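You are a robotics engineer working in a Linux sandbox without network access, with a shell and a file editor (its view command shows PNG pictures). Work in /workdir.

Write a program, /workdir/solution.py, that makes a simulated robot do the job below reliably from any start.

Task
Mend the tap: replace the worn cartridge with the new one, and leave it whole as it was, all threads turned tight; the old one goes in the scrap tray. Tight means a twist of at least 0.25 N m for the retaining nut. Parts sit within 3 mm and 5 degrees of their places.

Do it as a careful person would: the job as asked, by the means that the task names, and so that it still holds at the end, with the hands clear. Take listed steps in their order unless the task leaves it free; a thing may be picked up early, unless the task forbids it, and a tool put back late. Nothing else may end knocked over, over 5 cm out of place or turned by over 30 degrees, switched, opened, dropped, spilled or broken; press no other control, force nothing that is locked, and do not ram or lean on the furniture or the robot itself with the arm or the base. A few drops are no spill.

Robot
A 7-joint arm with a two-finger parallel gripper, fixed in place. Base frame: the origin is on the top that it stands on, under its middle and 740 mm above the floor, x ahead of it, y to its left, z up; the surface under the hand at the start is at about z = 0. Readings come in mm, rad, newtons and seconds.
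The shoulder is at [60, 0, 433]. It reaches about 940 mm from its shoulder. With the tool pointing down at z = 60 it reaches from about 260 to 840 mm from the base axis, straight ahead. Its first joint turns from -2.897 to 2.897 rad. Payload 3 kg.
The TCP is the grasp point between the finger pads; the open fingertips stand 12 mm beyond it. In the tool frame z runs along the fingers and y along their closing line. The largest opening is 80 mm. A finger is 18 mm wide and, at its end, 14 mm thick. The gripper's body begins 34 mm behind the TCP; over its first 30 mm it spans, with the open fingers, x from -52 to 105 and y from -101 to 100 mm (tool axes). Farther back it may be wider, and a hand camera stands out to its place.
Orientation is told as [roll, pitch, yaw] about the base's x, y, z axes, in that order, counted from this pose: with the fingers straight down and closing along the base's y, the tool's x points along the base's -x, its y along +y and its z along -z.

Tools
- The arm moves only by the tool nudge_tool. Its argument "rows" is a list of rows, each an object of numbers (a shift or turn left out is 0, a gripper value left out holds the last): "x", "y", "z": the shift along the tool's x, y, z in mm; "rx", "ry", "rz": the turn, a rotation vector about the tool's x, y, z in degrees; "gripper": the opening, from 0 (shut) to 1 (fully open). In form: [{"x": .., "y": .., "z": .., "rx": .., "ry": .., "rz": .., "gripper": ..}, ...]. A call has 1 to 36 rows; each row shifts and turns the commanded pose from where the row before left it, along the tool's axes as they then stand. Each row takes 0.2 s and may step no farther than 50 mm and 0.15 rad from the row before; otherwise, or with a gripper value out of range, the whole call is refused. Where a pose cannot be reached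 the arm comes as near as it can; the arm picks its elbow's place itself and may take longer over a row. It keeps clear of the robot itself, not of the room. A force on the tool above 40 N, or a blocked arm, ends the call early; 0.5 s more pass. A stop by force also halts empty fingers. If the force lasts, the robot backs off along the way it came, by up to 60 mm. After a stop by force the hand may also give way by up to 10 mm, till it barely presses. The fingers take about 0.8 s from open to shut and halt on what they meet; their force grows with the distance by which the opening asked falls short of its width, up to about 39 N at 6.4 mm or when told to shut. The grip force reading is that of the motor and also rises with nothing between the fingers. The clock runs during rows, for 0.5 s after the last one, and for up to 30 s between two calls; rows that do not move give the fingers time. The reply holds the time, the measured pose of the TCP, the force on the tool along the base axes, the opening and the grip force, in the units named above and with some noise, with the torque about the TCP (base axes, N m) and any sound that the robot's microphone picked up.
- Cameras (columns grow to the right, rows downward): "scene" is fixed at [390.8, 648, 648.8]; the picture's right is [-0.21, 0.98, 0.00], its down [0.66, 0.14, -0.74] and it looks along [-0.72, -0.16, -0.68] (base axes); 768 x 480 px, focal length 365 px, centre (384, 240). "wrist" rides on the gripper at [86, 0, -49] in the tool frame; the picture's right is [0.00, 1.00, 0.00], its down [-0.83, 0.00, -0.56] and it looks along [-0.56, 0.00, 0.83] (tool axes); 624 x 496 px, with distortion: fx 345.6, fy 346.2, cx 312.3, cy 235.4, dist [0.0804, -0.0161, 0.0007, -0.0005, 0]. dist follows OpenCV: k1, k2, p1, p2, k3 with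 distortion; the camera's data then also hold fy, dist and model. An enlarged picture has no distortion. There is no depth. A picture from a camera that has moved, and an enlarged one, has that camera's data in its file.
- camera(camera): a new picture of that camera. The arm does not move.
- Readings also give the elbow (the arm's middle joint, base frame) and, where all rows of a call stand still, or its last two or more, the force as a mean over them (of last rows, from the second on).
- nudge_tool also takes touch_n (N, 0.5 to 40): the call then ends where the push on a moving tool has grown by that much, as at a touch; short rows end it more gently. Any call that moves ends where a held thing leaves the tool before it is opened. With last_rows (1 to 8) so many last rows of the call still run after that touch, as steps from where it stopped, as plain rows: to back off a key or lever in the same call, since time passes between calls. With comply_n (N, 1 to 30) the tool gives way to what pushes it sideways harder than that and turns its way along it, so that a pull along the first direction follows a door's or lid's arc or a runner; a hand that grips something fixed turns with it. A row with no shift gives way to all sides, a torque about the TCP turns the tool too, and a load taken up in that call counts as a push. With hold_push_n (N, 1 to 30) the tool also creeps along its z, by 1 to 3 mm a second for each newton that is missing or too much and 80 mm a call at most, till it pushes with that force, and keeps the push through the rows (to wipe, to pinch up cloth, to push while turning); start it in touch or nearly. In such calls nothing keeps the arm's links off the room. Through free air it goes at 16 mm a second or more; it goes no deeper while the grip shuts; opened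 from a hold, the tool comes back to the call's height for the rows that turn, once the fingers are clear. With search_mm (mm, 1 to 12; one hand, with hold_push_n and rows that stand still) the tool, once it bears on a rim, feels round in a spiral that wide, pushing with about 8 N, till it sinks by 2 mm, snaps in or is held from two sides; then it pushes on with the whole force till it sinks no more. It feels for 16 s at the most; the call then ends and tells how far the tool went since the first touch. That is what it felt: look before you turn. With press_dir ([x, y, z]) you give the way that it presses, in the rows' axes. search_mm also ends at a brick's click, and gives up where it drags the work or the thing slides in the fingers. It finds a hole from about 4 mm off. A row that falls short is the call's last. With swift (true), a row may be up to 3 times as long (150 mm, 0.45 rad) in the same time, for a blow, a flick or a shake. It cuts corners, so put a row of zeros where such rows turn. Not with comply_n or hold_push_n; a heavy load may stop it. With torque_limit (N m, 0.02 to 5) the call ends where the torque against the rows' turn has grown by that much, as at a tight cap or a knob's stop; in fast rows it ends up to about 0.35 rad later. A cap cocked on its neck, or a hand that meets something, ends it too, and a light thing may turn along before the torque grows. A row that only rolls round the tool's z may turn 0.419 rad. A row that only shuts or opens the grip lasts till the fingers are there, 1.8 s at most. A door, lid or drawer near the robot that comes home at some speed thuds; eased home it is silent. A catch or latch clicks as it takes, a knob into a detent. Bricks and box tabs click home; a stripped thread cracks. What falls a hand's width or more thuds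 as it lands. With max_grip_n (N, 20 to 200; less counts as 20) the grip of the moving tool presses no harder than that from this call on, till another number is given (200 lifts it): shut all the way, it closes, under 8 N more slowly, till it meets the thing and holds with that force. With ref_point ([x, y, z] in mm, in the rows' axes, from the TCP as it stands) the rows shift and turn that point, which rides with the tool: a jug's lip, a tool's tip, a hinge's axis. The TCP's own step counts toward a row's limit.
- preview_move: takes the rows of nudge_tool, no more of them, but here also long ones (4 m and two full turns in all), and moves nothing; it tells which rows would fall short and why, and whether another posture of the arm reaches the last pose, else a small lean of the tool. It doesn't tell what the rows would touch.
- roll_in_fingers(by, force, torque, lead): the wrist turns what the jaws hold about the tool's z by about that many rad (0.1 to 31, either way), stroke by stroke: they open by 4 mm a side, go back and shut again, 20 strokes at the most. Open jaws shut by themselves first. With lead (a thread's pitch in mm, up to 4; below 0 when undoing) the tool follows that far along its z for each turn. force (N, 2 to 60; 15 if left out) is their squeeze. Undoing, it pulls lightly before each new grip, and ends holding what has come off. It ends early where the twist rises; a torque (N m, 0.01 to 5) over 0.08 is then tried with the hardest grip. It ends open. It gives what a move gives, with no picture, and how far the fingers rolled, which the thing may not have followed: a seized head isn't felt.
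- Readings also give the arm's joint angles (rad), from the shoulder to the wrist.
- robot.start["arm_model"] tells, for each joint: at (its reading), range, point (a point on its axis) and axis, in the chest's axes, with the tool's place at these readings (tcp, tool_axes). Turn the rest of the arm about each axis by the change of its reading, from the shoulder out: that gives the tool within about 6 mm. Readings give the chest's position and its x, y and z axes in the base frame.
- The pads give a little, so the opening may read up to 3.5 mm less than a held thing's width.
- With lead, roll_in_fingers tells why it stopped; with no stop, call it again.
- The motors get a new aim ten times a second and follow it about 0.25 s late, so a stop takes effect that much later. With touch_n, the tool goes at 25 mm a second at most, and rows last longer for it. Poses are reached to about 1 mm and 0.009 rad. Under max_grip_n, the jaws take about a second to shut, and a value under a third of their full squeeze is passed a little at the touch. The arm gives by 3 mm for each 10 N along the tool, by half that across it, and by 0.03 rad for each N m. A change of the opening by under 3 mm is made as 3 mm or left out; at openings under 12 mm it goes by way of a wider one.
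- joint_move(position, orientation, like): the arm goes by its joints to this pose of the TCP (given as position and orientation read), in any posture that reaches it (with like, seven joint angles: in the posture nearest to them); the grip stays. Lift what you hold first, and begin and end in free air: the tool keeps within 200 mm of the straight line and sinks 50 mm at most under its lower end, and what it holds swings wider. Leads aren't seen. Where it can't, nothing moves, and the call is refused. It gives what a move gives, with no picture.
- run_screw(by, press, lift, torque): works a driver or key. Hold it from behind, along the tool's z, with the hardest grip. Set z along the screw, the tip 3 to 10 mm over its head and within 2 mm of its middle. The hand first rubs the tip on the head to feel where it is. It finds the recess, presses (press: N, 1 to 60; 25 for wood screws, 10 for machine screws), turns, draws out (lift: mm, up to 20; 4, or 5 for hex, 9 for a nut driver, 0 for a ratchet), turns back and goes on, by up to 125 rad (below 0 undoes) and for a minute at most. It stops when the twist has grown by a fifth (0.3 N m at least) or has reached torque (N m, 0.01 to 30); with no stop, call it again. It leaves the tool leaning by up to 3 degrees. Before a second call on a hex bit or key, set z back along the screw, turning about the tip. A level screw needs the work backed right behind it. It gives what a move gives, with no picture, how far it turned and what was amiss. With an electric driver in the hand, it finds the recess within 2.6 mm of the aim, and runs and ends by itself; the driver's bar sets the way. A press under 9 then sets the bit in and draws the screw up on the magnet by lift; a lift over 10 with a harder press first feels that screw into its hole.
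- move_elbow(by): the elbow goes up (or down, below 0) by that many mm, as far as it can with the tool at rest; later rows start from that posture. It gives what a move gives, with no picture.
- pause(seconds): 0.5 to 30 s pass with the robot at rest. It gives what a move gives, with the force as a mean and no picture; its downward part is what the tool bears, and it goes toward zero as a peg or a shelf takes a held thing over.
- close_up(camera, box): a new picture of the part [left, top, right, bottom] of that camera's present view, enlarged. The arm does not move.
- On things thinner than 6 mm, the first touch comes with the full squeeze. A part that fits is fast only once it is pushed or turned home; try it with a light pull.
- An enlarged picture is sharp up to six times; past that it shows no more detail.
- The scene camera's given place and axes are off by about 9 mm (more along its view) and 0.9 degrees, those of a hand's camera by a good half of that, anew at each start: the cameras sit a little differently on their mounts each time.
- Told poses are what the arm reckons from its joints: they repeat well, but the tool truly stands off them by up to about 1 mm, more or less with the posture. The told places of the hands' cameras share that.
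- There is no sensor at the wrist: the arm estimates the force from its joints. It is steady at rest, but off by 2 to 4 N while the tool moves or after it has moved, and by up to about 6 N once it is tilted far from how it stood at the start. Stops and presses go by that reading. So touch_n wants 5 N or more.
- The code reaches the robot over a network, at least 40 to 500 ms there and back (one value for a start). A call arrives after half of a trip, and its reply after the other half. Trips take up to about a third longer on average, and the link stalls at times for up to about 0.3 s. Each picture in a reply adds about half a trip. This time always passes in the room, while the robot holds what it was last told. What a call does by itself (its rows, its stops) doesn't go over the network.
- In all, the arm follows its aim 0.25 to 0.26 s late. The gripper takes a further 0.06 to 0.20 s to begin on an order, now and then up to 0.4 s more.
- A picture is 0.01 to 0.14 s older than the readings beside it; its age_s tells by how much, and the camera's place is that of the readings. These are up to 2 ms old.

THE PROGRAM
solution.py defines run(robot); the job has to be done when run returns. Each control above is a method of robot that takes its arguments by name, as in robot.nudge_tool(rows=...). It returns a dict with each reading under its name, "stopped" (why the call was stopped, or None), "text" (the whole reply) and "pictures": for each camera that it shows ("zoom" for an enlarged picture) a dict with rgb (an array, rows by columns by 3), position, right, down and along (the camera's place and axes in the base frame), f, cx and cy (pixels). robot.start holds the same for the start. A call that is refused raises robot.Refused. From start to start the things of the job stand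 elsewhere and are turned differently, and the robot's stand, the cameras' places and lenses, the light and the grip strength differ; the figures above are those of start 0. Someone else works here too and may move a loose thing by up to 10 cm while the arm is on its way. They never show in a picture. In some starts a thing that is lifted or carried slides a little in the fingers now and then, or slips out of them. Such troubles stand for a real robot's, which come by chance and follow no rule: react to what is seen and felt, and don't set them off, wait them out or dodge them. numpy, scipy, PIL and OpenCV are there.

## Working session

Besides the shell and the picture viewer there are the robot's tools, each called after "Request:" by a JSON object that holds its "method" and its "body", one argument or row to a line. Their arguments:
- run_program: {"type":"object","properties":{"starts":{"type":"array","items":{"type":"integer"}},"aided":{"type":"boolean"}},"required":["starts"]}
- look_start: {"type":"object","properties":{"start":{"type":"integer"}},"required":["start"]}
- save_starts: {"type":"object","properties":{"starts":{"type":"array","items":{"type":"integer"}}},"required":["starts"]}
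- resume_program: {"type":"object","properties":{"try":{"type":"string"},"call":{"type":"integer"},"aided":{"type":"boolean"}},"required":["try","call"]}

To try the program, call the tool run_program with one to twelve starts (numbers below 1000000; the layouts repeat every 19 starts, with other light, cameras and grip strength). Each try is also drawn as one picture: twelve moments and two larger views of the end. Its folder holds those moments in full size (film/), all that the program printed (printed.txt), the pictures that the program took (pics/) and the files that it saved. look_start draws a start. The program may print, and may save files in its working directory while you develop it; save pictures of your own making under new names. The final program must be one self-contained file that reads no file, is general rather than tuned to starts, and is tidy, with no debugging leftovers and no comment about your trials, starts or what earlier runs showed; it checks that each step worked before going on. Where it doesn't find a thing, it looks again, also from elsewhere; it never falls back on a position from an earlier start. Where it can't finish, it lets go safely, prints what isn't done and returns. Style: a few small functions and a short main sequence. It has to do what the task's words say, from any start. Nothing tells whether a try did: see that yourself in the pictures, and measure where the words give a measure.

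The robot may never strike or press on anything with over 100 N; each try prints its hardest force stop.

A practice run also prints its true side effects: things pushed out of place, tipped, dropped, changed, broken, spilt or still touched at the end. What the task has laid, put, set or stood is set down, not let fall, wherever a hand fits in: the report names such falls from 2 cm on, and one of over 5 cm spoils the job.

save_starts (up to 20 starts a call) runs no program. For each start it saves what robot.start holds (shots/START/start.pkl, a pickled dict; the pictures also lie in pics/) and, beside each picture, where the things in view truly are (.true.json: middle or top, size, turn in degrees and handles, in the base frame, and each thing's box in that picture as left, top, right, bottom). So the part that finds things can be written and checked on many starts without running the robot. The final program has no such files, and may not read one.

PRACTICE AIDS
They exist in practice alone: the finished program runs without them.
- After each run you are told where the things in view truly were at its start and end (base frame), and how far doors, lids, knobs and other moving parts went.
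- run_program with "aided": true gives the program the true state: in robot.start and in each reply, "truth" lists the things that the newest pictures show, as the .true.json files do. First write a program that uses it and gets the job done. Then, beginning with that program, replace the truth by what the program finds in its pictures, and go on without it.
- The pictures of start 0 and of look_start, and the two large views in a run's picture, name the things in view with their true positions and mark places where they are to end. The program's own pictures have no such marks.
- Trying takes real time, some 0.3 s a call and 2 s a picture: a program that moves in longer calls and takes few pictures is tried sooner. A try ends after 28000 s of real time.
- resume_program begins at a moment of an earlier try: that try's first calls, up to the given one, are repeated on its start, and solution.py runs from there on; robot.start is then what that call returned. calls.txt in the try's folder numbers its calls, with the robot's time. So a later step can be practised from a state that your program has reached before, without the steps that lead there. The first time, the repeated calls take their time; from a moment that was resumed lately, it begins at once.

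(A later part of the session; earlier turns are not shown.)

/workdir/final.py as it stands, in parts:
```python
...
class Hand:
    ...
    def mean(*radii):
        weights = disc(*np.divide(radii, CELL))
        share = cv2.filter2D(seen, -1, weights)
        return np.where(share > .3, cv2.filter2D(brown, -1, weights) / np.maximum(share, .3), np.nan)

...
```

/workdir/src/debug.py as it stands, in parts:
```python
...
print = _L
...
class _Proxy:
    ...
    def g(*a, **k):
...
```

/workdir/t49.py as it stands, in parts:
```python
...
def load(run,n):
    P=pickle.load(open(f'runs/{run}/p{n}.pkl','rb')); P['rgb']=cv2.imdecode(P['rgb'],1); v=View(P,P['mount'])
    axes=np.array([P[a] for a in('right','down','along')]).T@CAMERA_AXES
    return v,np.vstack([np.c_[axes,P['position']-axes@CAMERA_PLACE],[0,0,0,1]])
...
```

Request:
{"method": "save_starts", "body": {
  "starts": [1019,1020,1021,1022,1023,1024,1025,1026,1027,1028,1029,1030,1031,1032,1033,1034,1035,1036,1037,1038]
}}

```text
shots/1019: start.pkl, pics/000_scene.true.json, pics/000_wrist.true.json
shots/1020: start.pkl, pics/000_scene.true.json, pics/000_wrist.true.json
shots/1021: start.pkl, pics/000_scene.true.json, pics/000_wrist.true.json
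shots/1022: start.pkl, pics/000_scene.true.json, pics/000_wrist.true.json
shots/1023: start.pkl, pics/000_scene.true.json, pics/000_wrist.true.json
shots/1024: start.pkl, pics/000_scene.true.json, pics/000_wrist.true.json
shots/1025: start.pkl, pics/000_scene.true.json, pics/000_wrist.true.json
shots/1026: start.pkl, pics/000_scene.true.json, pics/000_wrist.true.json
shots/1027: start.pkl, pics/000_scene.true.json, pics/000_wrist.true.json
shots/1028: start.pkl, pics/000_scene.true.json, pics/000_wrist.true.json
shots/1029: start.pkl, pics/000_scene.true.json, pics/000_wrist.true.json
shots/1030: start.pkl, pics/000_scene.true.json, pics/000_wrist.true.json
shots/1031: start.pkl, pics/000_scene.true.json, pics/000_wrist.true.json
shots/1032: start.pkl, pics/000_scene.true.json, pics/000_wrist.true.json
shots/1033: start.pkl, pics/000_scene.true.json, pics/000_wrist.true.json
shots/1034: start.pkl, pics/000_scene.true.json, pics/000_wrist.true.json
shots/1035: start.pkl, pics/000_scene.true.json, pics/000_wrist.true.json
shots/1036: start.pkl, pics/000_scene.true.json, pics/000_wrist.true.json
shots/1037: start.pkl, pics/000_scene.true.json, pics/000_wrist.true.json
shots/1038: start.pkl, pics/000_scene.true.json, pics/000_wrist.true.json
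```

Request:
{"method": "save_starts", "body": {
  "starts": [1039,1040,1041,1042,1043,1044,1045,1046,1047,1048,1049,1050,1051,1052,1053,1054,1055,1056,1057,1058]
}}

```text
shots/1039: start.pkl, pics/000_scene.true.json, pics/000_wrist.true.json
shots/1040: start.pkl, pics/000_scene.true.json, pics/000_wrist.true.json
shots/1041: start.pkl, pics/000_scene.true.json, pics/000_wrist.true.json
shots/1042: start.pkl, pics/000_scene.true.json, pics/000_wrist.true.json
shots/1043: start.pkl, pics/000_scene.true.json, pics/000_wrist.true.json
shots/1044: start.pkl, pics/000_scene.true.json, pics/000_wrist.true.json
shots/1045: start.pkl, pics/000_scene.true.json, pics/000_wrist.true.json
shots/1046: start.pkl, pics/000_scene.true.json, pics/000_wrist.true.json
shots/1047: start.pkl, pics/000_scene.true.json, pics/000_wrist.true.json
shots/1048: start.pkl, pics/000_scene.true.json, pics/000_wrist.true.json
shots/1049: start.pkl, pics/000_scene.true.json, pics/000_wrist.true.json
shots/1050: start.pkl, pics/000_scene.true.json, pics/000_wrist.true.json
shots/1051: start.pkl, pics/000_scene.true.json, pics/000_wrist.true.json
shots/1052: start.pkl, pics/000_scene.true.json, pics/000_wrist.true.json
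shots/1053: start.pkl, pics/000_scene.true.json, pics/000_wrist.true.json
shots/1054: start.pkl, pics/000_scene.true.json, pics/000_wrist.true.json
shots/1055: start.pkl, pics/000_scene.true.json, pics/000_wrist.true.json
shots/1056: start.pkl, pics/000_scene.true.json, pics/000_wrist.true.json
shots/1057: start.pkl, pics/000_scene.true.json, pics/000_wrist.true.json
shots/1058: start.pkl, pics/000_scene.true.json, pics/000_wrist.true.json
```

Request:
{"method": "save_starts", "body": {
  "starts": [1059,1060,1061,1062,1063,1064,1065,1066,1067,1068,1069,1070,1071,1072,1073,1074,1075,1076,1077,1078]
}}

```text
shots/1059: start.pkl, pics/000_scene.true.json, pics/000_wrist.true.json
shots/1060: start.pkl, pics/000_scene.true.json, pics/000_wrist.true.json
shots/1061: start.pkl, pics/000_scene.true.json, pics/000_wrist.true.json
shots/1062: start.pkl, pics/000_scene.true.json, pics/000_wrist.true.json
shots/1063: start.pkl, pics/000_scene.true.json, pics/000_wrist.true.json
shots/1064: start.pkl, pics/000_scene.true.json, pics/000_wrist.true.json
shots/1065: start.pkl, pics/000_scene.true.json, pics/000_wrist.true.json
shots/1066: start.pkl, pics/000_scene.true.json, pics/000_wrist.true.json
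shots/1067: start.pkl, pics/000_scene.true.json, pics/000_wrist.true.json
shots/1068: start.pkl, pics/000_scene.true.json, pics/000_wrist.true.json
shots/1069: start.pkl, pics/000_scene.true.json, pics/000_wrist.true.json
shots/1070: start.pkl, pics/000_scene.true.json, pics/000_wrist.true.json
shots/1071: start.pkl, pics/000_scene.true.json, pics/000_wrist.true.json
shots/1072: start.pkl, pics/000_scene.true.json, pics/000_wrist.true.json
shots/1073: start.pkl, pics/000_scene.true.json, pics/000_wrist.true.json
shots/1074: start.pkl, pics/000_scene.true.json, pics/000_wrist.true.json
shots/1075: start.pkl, pics/000_scene.true.json, pics/000_wrist.true.json
shots/1076: start.pkl, pics/000_scene.true.json, pics/000_wrist.true.json
shots/1077: start.pkl, pics/000_scene.true.json, pics/000_wrist.true.json
shots/1078: start.pkl, pics/000_scene.true.json, pics/000_wrist.true.json
```

Request:
{"method": "save_starts", "body": {
  "starts": [1079,1080,1081,1082,1083,1084,1085,1086,1087,1088,1089,1090,1091,1092,1093,1094,1095,1096,1097,1098]
}}

```text
shots/1079: start.pkl, pics/000_scene.true.json, pics/000_wrist.true.json
shots/1080: start.pkl, pics/000_scene.true.json, pics/000_wrist.true.json
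shots/1081: start.pkl, pics/000_scene.true.json, pics/000_wrist.true.json
shots/1082: start.pkl, pics/000_scene.true.json, pics/000_wrist.true.json
shots/1083: start.pkl, pics/000_scene.true.json, pics/000_wrist.true.json
shots/1084: start.pkl, pics/000_scene.true.json, pics/000_wrist.true.json
shots/1085: start.pkl, pics/000_scene.true.json, pics/000_wrist.true.json
shots/1086: start.pkl, pics/000_scene.true.json, pics/000_wrist.true.json
shots/1087: start.pkl, pics/000_scene.true.json, pics/000_wrist.true.json
shots/1088: start.pkl, pics/000_scene.true.json, pics/000_wrist.true.json
shots/1089: start.pkl, pics/000_scene.true.json, pics/000_wrist.true.json
shots/1090: start.pkl, pics/000_scene.true.json, pics/000_wrist.true.json
shots/1091: start.pkl, pics/000_scene.true.json, pics/000_wrist.true.json
shots/1092: start.pkl, pics/000_scene.true.json, pics/000_wrist.true.json
shots/1093: start.pkl, pics/000_scene.true.json, pics/000_wrist.true.json
shots/1094: start.pkl, pics/000_scene.true.json, pics/000_wrist.true.json
shots/1095: start.pkl, pics/000_scene.true.json, pics/000_wrist.true.json
shots/1096: start.pkl, pics/000_scene.true.json, pics/000_wrist.true.json
shots/1097: start.pkl, pics/000_scene.true.json, pics/000_wrist.true.json
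shots/1098: start.pkl, pics/000_scene.true.json, pics/000_wrist.true.json
```

Request:
{"method": "save_starts", "body": {
  "starts": [1099,1100,1101,1102,1103,1104,1105,1106,1107,1108,1109,1110,1111,1112,1113,1114,1115,1116,1117,1118]
}}

```text
shots/1099: start.pkl, pics/000_scene.true.json, pics/000_wrist.true.json
shots/1100: start.pkl, pics/000_scene.true.json, pics/000_wrist.true.json
shots/1101: start.pkl, pics/000_scene.true.json, pics/000_wrist.true.json
shots/1102: start.pkl, pics/000_scene.true.json, pics/000_wrist.true.json
shots/1103: start.pkl, pics/000_scene.true.json, pics/000_wrist.true.json
shots/1104: start.pkl, pics/000_scene.true.json, pics/000_wrist.true.json
shots/1105: start.pkl, pics/000_scene.true.json, pics/000_wrist.true.json
shots/1106: start.pkl, pics/000_scene.true.json, pics/000_wrist.true.json
shots/1107: start.pkl, pics/000_scene.true.json, pics/000_wrist.true.json
shots/1108: start.pkl, pics/000_scene.true.json, pics/000_wrist.true.json
shots/1109: start.pkl, pics/000_scene.true.json, pics/000_wrist.true.json
shots/1110: start.pkl, pics/000_scene.true.json, pics/000_wrist.true.json
shots/1111: start.pkl, pics/000_scene.true.json, pics/000_wrist.true.json
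shots/1112: start.pkl, pics/000_scene.true.json, pics/000_wrist.true.json
shots/1113: start.pkl, pics/000_scene.true.json, pics/000_wrist.true.json
shots/1114: start.pkl, pics/000_scene.true.json, pics/000_wrist.true.json
shots/1115: start.pkl, pics/000_scene.true.json, pics/000_wrist.true.json
shots/1116: start.pkl, pics/000_scene.true.json, pics/000_wrist.true.json
shots/1117: start.pkl, pics/000_scene.true.json, pics/000_wrist.true.json
shots/1118: start.pkl, pics/000_scene.true.json, pics/000_wrist.true.json
```

Request:
{"method": "save_starts", "body": {
  "starts": [1119,1120,1121,1122,1123,1124,1125,1126,1127,1128,1129,1130,1131,1132,1133,1134,1135,1136,1137,1138]
}}

```text
shots/1119: start.pkl, pics/000_scene.true.json, pics/000_wrist.true.json
shots/1120: start.pkl, pics/000_scene.true.json, pics/000_wrist.true.json
shots/1121: start.pkl, pics/000_scene.true.json, pics/000_wrist.true.json
shots/1122: start.pkl, pics/000_scene.true.json, pics/000_wrist.true.json
shots/1123: start.pkl, pics/000_scene.true.json, pics/000_wrist.true.json
shots/1124: start.pkl, pics/000_scene.true.json, pics/000_wrist.true.json
shots/1125: start.pkl, pics/000_scene.true.json, pics/000_wrist.true.json
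shots/1126: start.pkl, pics/000_scene.true.json, pics/000_wrist.true.json
shots/1127: start.pkl, pics/000_scene.true.json, pics/000_wrist.true.json
shots/1128: start.pkl, pics/000_scene.true.json, pics/000_wrist.true.json
shots/1129: start.pkl, pics/000_scene.true.json, pics/000_wrist.true.json
shots/1130: start.pkl, pics/000_scene.true.json, pics/000_wrist.true.json
shots/1131: start.pkl, pics/000_scene.true.json, pics/000_wrist.true.json
shots/1132: start.pkl, pics/000_scene.true.json, pics/000_wrist.true.json
shots/1133: start.pkl, pics/000_scene.true.json, pics/000_wrist.true.json
shots/1134: start.pkl, pics/000_scene.true.json, pics/000_wrist.true.json
shots/1135: start.pkl, pics/000_scene.true.json, pics/000_wrist.true.json
shots/1136: start.pkl, pics/000_scene.true.json, pics/000_wrist.true.json
shots/1137: start.pkl, pics/000_scene.true.json, pics/000_wrist.true.json
shots/1138: start.pkl, pics/000_scene.true.json, pics/000_wrist.true.json
```

Request:
{"method": "save_starts", "body": {
  "starts": [1139,1140,1141,1142,1143,1144,1145,1146,1147,1148,1149,1150,1151,1152,1153,1154,1155,1156,1157,1158]
}}

```text
shots/1139: start.pkl, pics/000_scene.true.json, pics/000_wrist.true.json
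shots/1140: start.pkl, pics/000_scene.true.json, pics/000_wrist.true.json
shots/1141: start.pkl, pics/000_scene.true.json, pics/000_wrist.true.json
shots/1142: start.pkl, pics/000_scene.true.json, pics/000_wrist.true.json
shots/1143: start.pkl, pics/000_scene.true.json, pics/000_wrist.true.json
shots/1144: start.pkl, pics/000_scene.true.json, pics/000_wrist.true.json
shots/1145: start.pkl, pics/000_scene.true.json, pics/000_wrist.true.json
shots/1146: start.pkl, pics/000_scene.true.json, pics/000_wrist.true.json
shots/1147: start.pkl, pics/000_scene.true.json, pics/000_wrist.true.json
shots/1148: start.pkl, pics/000_scene.true.json, pics/000_wrist.true.json
shots/1149: start.pkl, pics/000_scene.true.json, pics/000_wrist.true.json
shots/1150: start.pkl, pics/000_scene.true.json, pics/000_wrist.true.json
shots/1151: start.pkl, pics/000_scene.true.json, pics/000_wrist.true.json
shots/1152: start.pkl, pics/000_scene.true.json, pics/000_wrist.true.json
shots/1153: start.pkl, pics/000_scene.true.json, pics/000_wrist.true.json
shots/1154: start.pkl, pics/000_scene.true.json, pics/000_wrist.true.json
shots/1155: start.pkl, pics/000_scene.true.json, pics/000_wrist.true.json
shots/1156: start.pkl, pics/000_scene.true.json, pics/000_wrist.true.json
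shots/1157: start.pkl, pics/000_scene.true.json, pics/000_wrist.true.json
shots/1158: start.pkl, pics/000_scene.true.json, pics/000_wrist.true.json
```

```bash
cd /workdir && export OMP_NUM_THREADS=1; cat > t67.py <<'E'
import cv2,numpy as np,pickle,glob
R=[]
for s in list(range(1000,1159))+[259]:
    S=pickle.load(open(f'shots/{s}/start.pkl','rb')); im=S['pictures']['wrist']['rgb'].astype(np.float32); g=im.mean(2)
    c=-np.diff(np.log(np.median(im[-20:,np.r_[:60,-60:0]],(0,1))))
    n=im-cv2.GaussianBlur(im,(0,0),1.5); noise=np.median(abs(n[...,0]-n[...,1]))/np.median(g)
    lo=g[340:,:]; G=lambda s:np.hypot(*np.gradient(cv2.GaussianBlur(lo,(0,0),s))); sharp=np.percentile(G(.5),99.7)/np.percentile(G(2),99.7)
    R.append((s,c[0],c[1],c.sum(),np.median(g),np.mean(im.max(2)>250),noise*100,sharp,S['pictures']['wrist']['f'],S['position'][2]))
R=np.array(R)
for k,name in enumerate('red yellow warm level sat noise sharp f z'.split(),1):
    o=R[np.argsort(R[:,k])]; print(name,' '.join('%d:%.2f'%(r[0],r[k]) for r in o[:4]),'| %.2f |'%np.median(R[:,k]),' '.join('%d:%.2f'%(r[0],r[k]) for r in o[-4:]))
E
python3 t67.py
```

```text
red 259:-0.24 1124:-0.15 1001:-0.12 1097:-0.12 | -0.04 | 1087:0.02 1060:0.02 1150:0.03 1120:0.04
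yellow 259:-0.12 1074:-0.09 1053:-0.09 1026:-0.09 | 0.00 | 1064:0.07 1087:0.07 1119:0.07 1080:0.09
warm 259:-0.36 1124:-0.23 1074:-0.19 1047:-0.19 | -0.04 | 1080:0.07 1125:0.08 1150:0.09 1087:0.09
level 1052:84.00 1033:86.33 1015:88.33 1055:97.67 | 124.50 | 1004:166.00 1083:168.33 1050:171.33 1128:177.67
sat 1004:0.00 1014:0.00 1015:0.00 1011:0.00 | 0.00 | 1061:0.00 1092:0.00 1050:0.01 1051:0.01
noise 1128:0.22 1045:0.23 1004:0.23 1083:0.23 | 0.44 | 1113:0.85 1121:0.85 1001:0.88 1062:0.96
sharp 1083:1.67 1107:1.74 1058:1.76 1072:1.83 | 2.26 | 1088:2.89 1010:2.90 1136:2.90 1099:3.09
f 1000:345.60 1001:345.60 1002:345.60 1003:345.60 | 345.60 | 1156:345.60 1157:345.60 1158:345.60 259:345.60
z 1006:325.10 1086:325.40 1047:325.60 1016:326.00 | 375.00 | 1141:431.50 1013:432.30 1144:432.50 1010:434.70
```

```bash
cd /workdir && ./lg 050_start263 780 1500 210 | grep "recognise\|pic | .*dome\|Trying\|choose_\|settled\|measure\|grasp" | sed 's/recognise((pic\([0-9]*\)[^)]*)/rec(\1/' | cut -c1-170 | head -48
```

```text
 785.8 Trying again, as a part slipped out of the fingers.
 794.4 #408 pic | dome [570.0, -221.0, 22.0] y156 t180 z0.0
 807.5 < rec(409, dome, [ 475.69 -144.4 0. ]) = (0.62, M[ 481.33 -139.13 28.17 169.38 -12.96 -74.43]) cpu 15
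 861.5 < rec(431, dome, [ 555. -200. 0.]) = (3.73, M[ 570.07 -222.6 45.14 -109.44 -179.73 -4.82]) cpu 14
 861.5 < settled(dome, M[ 570.07 -222.6 45.14 -109.44 -179.73 -4.82]) = M[ 570.07 -222.6 44.97 -109.44 -179.73 -4.82]
 861.5 < choose_grip(dome) = [ 569.07 -224.27 27.93 59.97 26.18 -15. ]
 889.5 > grasp(dome, M[ 569.25 -223.19 44.97 3.07 -179.73 -4.82], [ 568.25 -224.86 27.93 59.97 26.18 -15. ])
 900.2 #450 pic | dome [555.0, -246.0, 229.0] y157 t180 z207.0
 900.2 < measure(dome) = True M[ 10.18 -0.06 13.39 -119.77 0.26 -151.06]
 900.2 Trying again, as the dome does not lie right in the fingers.
 902.4 < measure(dome) = True M[ 10.4 -0.43 12.39 -118.9 1.48 -150.13]
 902.4 < choose_spot(dome, arr) = ([ 505. -225. 0.], _) cpu 6
 913.7 #456 pic | dome [482.0, -229.0, 232.0] y105 t95 z199.0
 913.7 < measure(dome) = True M[ 10.4 -0.36 12.34 -118.16 2.52 -150.11]
 923.7 < settled(dome, M[ 504.92 -224.88 30.57 -104.45 25.22 -91.85]) = M[ 504.92 -224.88 30.9 -104.45 25.22 -91.85]
 933.7 #466 pic | dome [486.0, -232.0, 28.0] y105 t90 z-6.0
 946.5 < rec(467, dome, [ 504.92 -224.88 0. ]) = (0.98, M[ 494.76 -250.99 30.29 104.56 -93.37 -24.35]) cpu 14
 998.4 < rec(488, dome, [ 485. -200. 0.]) = (1.01, M[ 469.21 -232.1 34.47 3.19 -4.76 98.29]) cpu 13
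1026.4 < rec(499, dome, [ 495. -245. 0.]) = (1.08, M[ 492.89 -251.46 24.28 108.12 -55.83 -18.97]) cpu 11
1055.6 < rec(508, dome, [ 795. -100. 0.]) = (0.04, M[ 778.96 -93.86 52.41 -136.51 36.78 -41.57]) cpu 9
1078.8 < rec(519, dome, [ 365. -115. 0.]) = (0.98, M[ 384.69 -137.11 28.03 -176.29 5.86 -90.86]) cpu 10
1104.2 < rec(530, dome, [375. -70. 0.]) = (0.57, M[380.43 -84.22 33.87 116.15 -93.58 -42.1 ]) cpu 10
1126.1 < rec(539, dome, [ 410.44 -115.33 0. ]) = (1.39, M[ 410.75 -115.75 140.84 140.78 -67.46 -166.04]) cpu 21
1158.6 < rec(548, dome, [ 410.14 -177.33 0. ]) = (0.74, M[ 422.49 -148.76 22.4 172.85 -6.31 -54.08]) cpu 10
1185.3 < rec(557, dome, [ 454.06 -159.38 0. ]) = (0.99, M[ 457.04 -124.94 36.62 -91.42 110.24 -0.18]) cpu 11
1217.5 < rec(566, dome, [ 472.43 -115.63 0. ]) = (0.99, M[ 457.63 -110.42 21.01 88.57 -54.34 -0.04]) cpu 11
1253.2 < rec(577, dome, [454.49 -71.7 0. ]) = (1.17, M[ 422.94 -100.62 41.4 90.76 -102.49 0.19]) cpu 11
1284.0 < rec(587, dome, [410.73 -53.33 0. ]) = (0.75, M[ 420.2 -105.85 30.85 87.94 -86.26 2.3 ]) cpu 11
1307.0 < rec(596, dome, [366.81 -71.28 0. ]) = (1.03, M[ 366.69 -101.22 37.23 91.08 -104.87 -0.15]) cpu 12
1330.9 < rec(605, dome, [ 348.44 -115.04 0. ]) = (1.01, M[ 384.51 -137.66 27.77 -177.42 4.08 -90.65]) cpu 14
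1357.0 < rec(614, dome, [ 366.38 -158.96 0. ]) = (0.75, M[ 370.22 -150.98 23.7 6.44 -11.24 56.75]) cpu 14
1390.5 < rec(624, dome, [596.34 -55.97 0. ]) = (1.43, M[ 604.41 -45.76 23.14 -160.87 26.72 -54.74]) cpu 13
1427.2 < rec(634, dome, [579.21 -19.82 0. ]) = (1.03, M[ 594.2 -24.16 21.93 -151.31 26.87 -56.56]) cpu 14
1460.1 < rec(644, dome, [659.6 -26. 0. ]) = (1.17, M[657.96 -5.44 31.43 -63.18 54.67 26.89]) cpu 14
1494.7 < rec(653, dome, [642.48 10.14 0. ]) = (1.29, M[654.13 -4.77 28.61 118.34 -51.73 -25.32]) cpu 12
```

```bash
cd /workdir && ./lg 050_start260 745 1410 210 | grep "recognise\|pic .*| ring\|Trying\|choose_\|settled\|measure\|grasp\|fit(" | sed 's/recognise((pic\([0-9]*\)[^)]*)/rec(\1/' | cut -c1-150 | head -60
```

```text
 747.3 #421 pic | ring [399.0, 435.0, 184.0] y48 t0 z179.0
 747.3 < fit((pic421), ring, M[399.47 436.41 179.21 -41.89 -0.03 0.11]) = (5.11, M[399.26 435.8 179.68 -41.89 0.39 0.07])
 747.3 < fit((pic421), ring, M[399.47 436.41 179.21 -41.89 -0.03 0.11]) = (5.11, M[399.26 435.79 179.68 -41.89 0.39 0.07])
 747.3 < measure(ring) = True M[ 0.06 0.08 -13.72 -120.17 -0.07 -0.19]
 752.1 Trying again, as a part slipped out of the fingers.
 759.3 #430 pic | ring [487.0, 351.0, 9.0] y-108 t180 z4.0
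 772.0 < rec(431, ring, [365.23 311.56 0. ]) = (1.80, M[ 381.71 314.11 44.88 -134.73 56.94 -57.14]) cpu 11
 805.9 < rec(450, ring, [315. 205. 0.]) = (1.26, M[288.8 178.97 45.34 46.76 -59.54 57.57]) cpu 12
 823.8 < rec(459, ring, [445. 245. 0.]) = (1.63, M[418.29 229.44 43.73 130.56 -45.75 -42.82]) cpu 11
 848.8 < rec(468, ring, [345. 355. 0.]) = (2.00, M[ 352.4 389.69 15.19 -117.53 81.05 -42.42]) cpu 10
 876.0 < rec(478, ring, [485. 395. 0.]) = (2.08, M[488.79 425.24 22.96 169.62 -11.57 -70.13]) cpu 10
 902.1 < rec(487, ring, [475. 285. 0.]) = (0.96, M[484.05 256.97 15.34 110.14 -79.83 -29.3 ]) cpu 11
 922.3 < rec(496, ring, [335.5 245.49 0. ]) = (1.46, M[ 335.93 248.75 138.59 -116.8 12.41 -1.75]) cpu 9
 942.1 < rec(507, ring, [379.3 201.6 0. ]) = (1.44, M[360.32 225.11 49.55 41.59 -59.93 67.47]) cpu 7
 958.3 < rec(518, ring, [397.5 245.43 0. ]) = (1.43, M[398.9 250.74 20.82 -44.91 78.84 79.03]) cpu 8
 979.7 < rec(527, ring, [379.39 289.29 0. ]) = (1.86, M[ 407.46 284.76 16.21 -135.15 63.5 -64.21]) cpu 8
1004.8 < rec(537, ring, [335.56 307.49 0. ]) = (1.18, M[302.4 293.13 17.23 -44.01 47.28 47.23]) cpu 7
1032.6 < rec(547, ring, [291.71 289.38 0. ]) = (2.06, M[272.96 263.7 25.74 134.63 -69.1 -69.09]) cpu 7
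1046.9 < rec(557, ring, [273.5 245.55 0. ]) = (1.58, M[280.28 262.35 18.45 135.72 -76.48 -76.08]) cpu 7
1063.4 < rec(566, ring, [291.61 201.69 0. ]) = (1.63, M[ 294.53 200.43 20.34 -134.7 61.44 -61.27]) cpu 8
1080.4 < rec(575, ring, [335.44 183.49 0. ]) = (1.78, M[ 364.16 219.91 51.79 -129.7 83.96 -69.89]) cpu 9
1102.1 < rec(584, ring, [542.83 362.8 0. ]) = (2.28, M[ 510.28 338.69 47.96 82.43 -117.6 17.19]) cpu 9
1129.2 < rec(594, ring, [503.37 369.37 0. ]) = (3.78, M[ 486.89 352.18 13.04 -23.27 -173.77 43.75]) cpu 9
1129.2 < settled(ring, M[ 486.89 352.18 13.04 -23.27 -173.77 43.75]) = M[486.92 352.31 4. 175. 0. 0. ]
1129.2 < choose_grip(ring) = None
1147.8 < rec(603, dome, [490.41 240.36 0. ]) = (3.89, M[489.45 240.57 0.31 -32.51 0.08 0.01]) cpu 12
1147.8 < settled(dome, M[489.45 240.57 0.31 -32.51 0.08 0.01]) = M[489.45 240.57 0. -32.51 0. 0. ]
1173.4 < rec(612, worn cartridge, [530.83 401.71 0. ]) = (3.18, M[ 530.05 402.05 4.89 -131.45 0.06 0.2 ]) cpu 17
1173.4 < settled(worn cartridge, M[ 530.05 402.05 4.89 -131.45 0.06 0.2 ]) = M[ 530.05 402.05 4. -131.45 0. 0. ]
1173.4 < choose_grip(ring) = None
1173.4 < choose_drag(ring) = ([486.38 350.29 24.92 75. 9.66 -2.59], [40. 0. 0. 0. 0. 0.])
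1211.4 Trying again, as the ring had to be drawn into the open.
1215.2 #632 pic | ring [525.0, 352.0, 9.0] y-107 t180 z4.0 | cartridge [529.0, 400.0, 41.0] y-41 t0 z4.0
1227.2 < rec(633, ring, [486.92 352.31 0. ]) = (2.58, M[ 494.95 337.3 14.25 -102.28 67.52 -11.22]) cpu 10
1227.2 < settled(ring, M[ 494.95 337.3 14.25 -102.28 67.52 -11.22]) = M[ 494.95 337.3 14.94 -102.28 67.52 -11.22]
1227.2 < choose_grip(ring) = None
1247.3 < rec(643, dome, [489.45 240.57 0. ]) = (3.82, M[489.36 240.52 0.43 -32.5 0.02 0.07]) cpu 13
1247.3 < settled(dome, M[489.36 240.52 0.43 -32.5 0.02 0.07]) = M[489.36 240.52 0. -32.5 0. 0. ]
1273.2 < rec(652, worn cartridge, [530.05 402.05 0. ]) = (3.21, M[ 530.68 402. 4.88 -131.55 0.02 0.18]) cpu 18
1273.2 < settled(worn cartridge, M[ 530.68 402. 4.88 -131.55 0.02 0.18]) = M[ 530.68 402. 4. -131.55 0. 0. ]
1273.2 < choose_grip(ring) = None
1273.2 Trying again, as the hand cannot get at the ring.
1310.0 < rec(663, ring, [494.95 337.3 0. ]) = (3.82, M[ 525.65 353.15 4.48 -169.91 0.87 -0.7 ]) cpu 10
1310.0 < settled(ring, M[ 525.65 353.15 4.48 -169.91 0.87 -0.7 ]) = M[ 525.65 353.15 4. -169.91 0. 0. ]
1310.0 < choose_grip(ring) = [525.36 351.09 21.12 81.85 9.9 -1.42]
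1328.0 < fit((pic674), ring, M[525.65 353.15 4. -8.15 0. 0. ]) = (1.51, M[525.54 352.15 4. -8.15 0. 0. ])
1328.0 Trying again, as the ring has been moved.
1345.8 < rec(680, ring, [525.65 353.15 0. ]) = (3.93, M[ 525.49 352.91 12.97 -146.77 -170.88 52.47]) cpu 10
1345.8 < settled(ring, M[ 525.49 352.91 12.97 -146.77 -170.88 52.47]) = M[525.54 353.1 4. -67.36 0. 0. ]
1345.8 < choose_grip(ring) = [525.25 351.04 21.12 81.85 9.9 -1.42]
1364.2 < fit((pic691), ring, M[525.54 353.1 4. -8.15 0. 0. ]) = (1.44, M[525.87 353.36 4. -8.15 0. 0. ])
1364.2 Trying again, as the ring has been moved.
1382.7 < rec(697, ring, [525.54 353.1 0. ]) = (3.91, M[525.64 353.08 13.13 -58.52 -95.27 152.56]) cpu 10
1382.7 < settled(ring, M[525.64 353.08 13.13 -58.52 -95.27 152.56]) = M[525.66 353.09 4. 122.49 0. 0. ]
1382.7 < choose_grip(ring) = [525.36 351.03 21.12 81.85 9.9 -1.42]
1400.6 < fit((pic708), ring, M[525.66 353.09 4. -8.15 0. 0. ]) = (1.40, M[525.75 352.92 4. -8.15 0. 0. ])
1400.6 Trying again, as the ring has been moved.
```

```bash
cd /workdir; ls; wc -l src/*.py
```

```text
__pycache__
build.sh
cal.py
chk.py
dev.py
ed.py
exp.py
exp2.py
exp26.py
exp27.py
exp29.py
exp32.py
exp33.py
final.py
lg
lib0.py
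lib1.py
lq
lz
mont.py
montage.py
pics
runs
s34.py
shots
show.py
solution.py
src
start0
t1.py
t10.py
t11.py
t12.py
t13.py
t14.py
t15.py
t16.py
t17.py
t18.py
t19.py
t2.py
t20.py
t21.py
t22.py
t23.py
t24.py
t25.py
t26.py
t27.py
t28.py
t29.py
t3.py
t30.py
t31.py
t32.py
t33.py
t34.py
t35.py
t36.py
t37.py
t38.py
t39.py
t4.py
t40.py
t41.py
t42.py
t43.py
t44.py
t45.py
t46.py
t47.py
t48.py
t49.py
t5.py
t50.py
t51.py
t52.py
t53.py
t54.py
t55.py
t56.py
t57.py
t58.py
t59.py
t6.py
t60.py
t61.py
t62.py
t63.py
t64.py
t65.py
t66.py
t67.py
t7.py
t8.py
t9.py
tb.py
tl.py
tmp
topview.py
tv.py
x1.py
  150 src/a_head.py
  217 src/b_vision.py
  261 src/c_hand.py
  209 src/d_bench.py
   93 src/debug.py
  535 src/e_job.py
 1465 total
```

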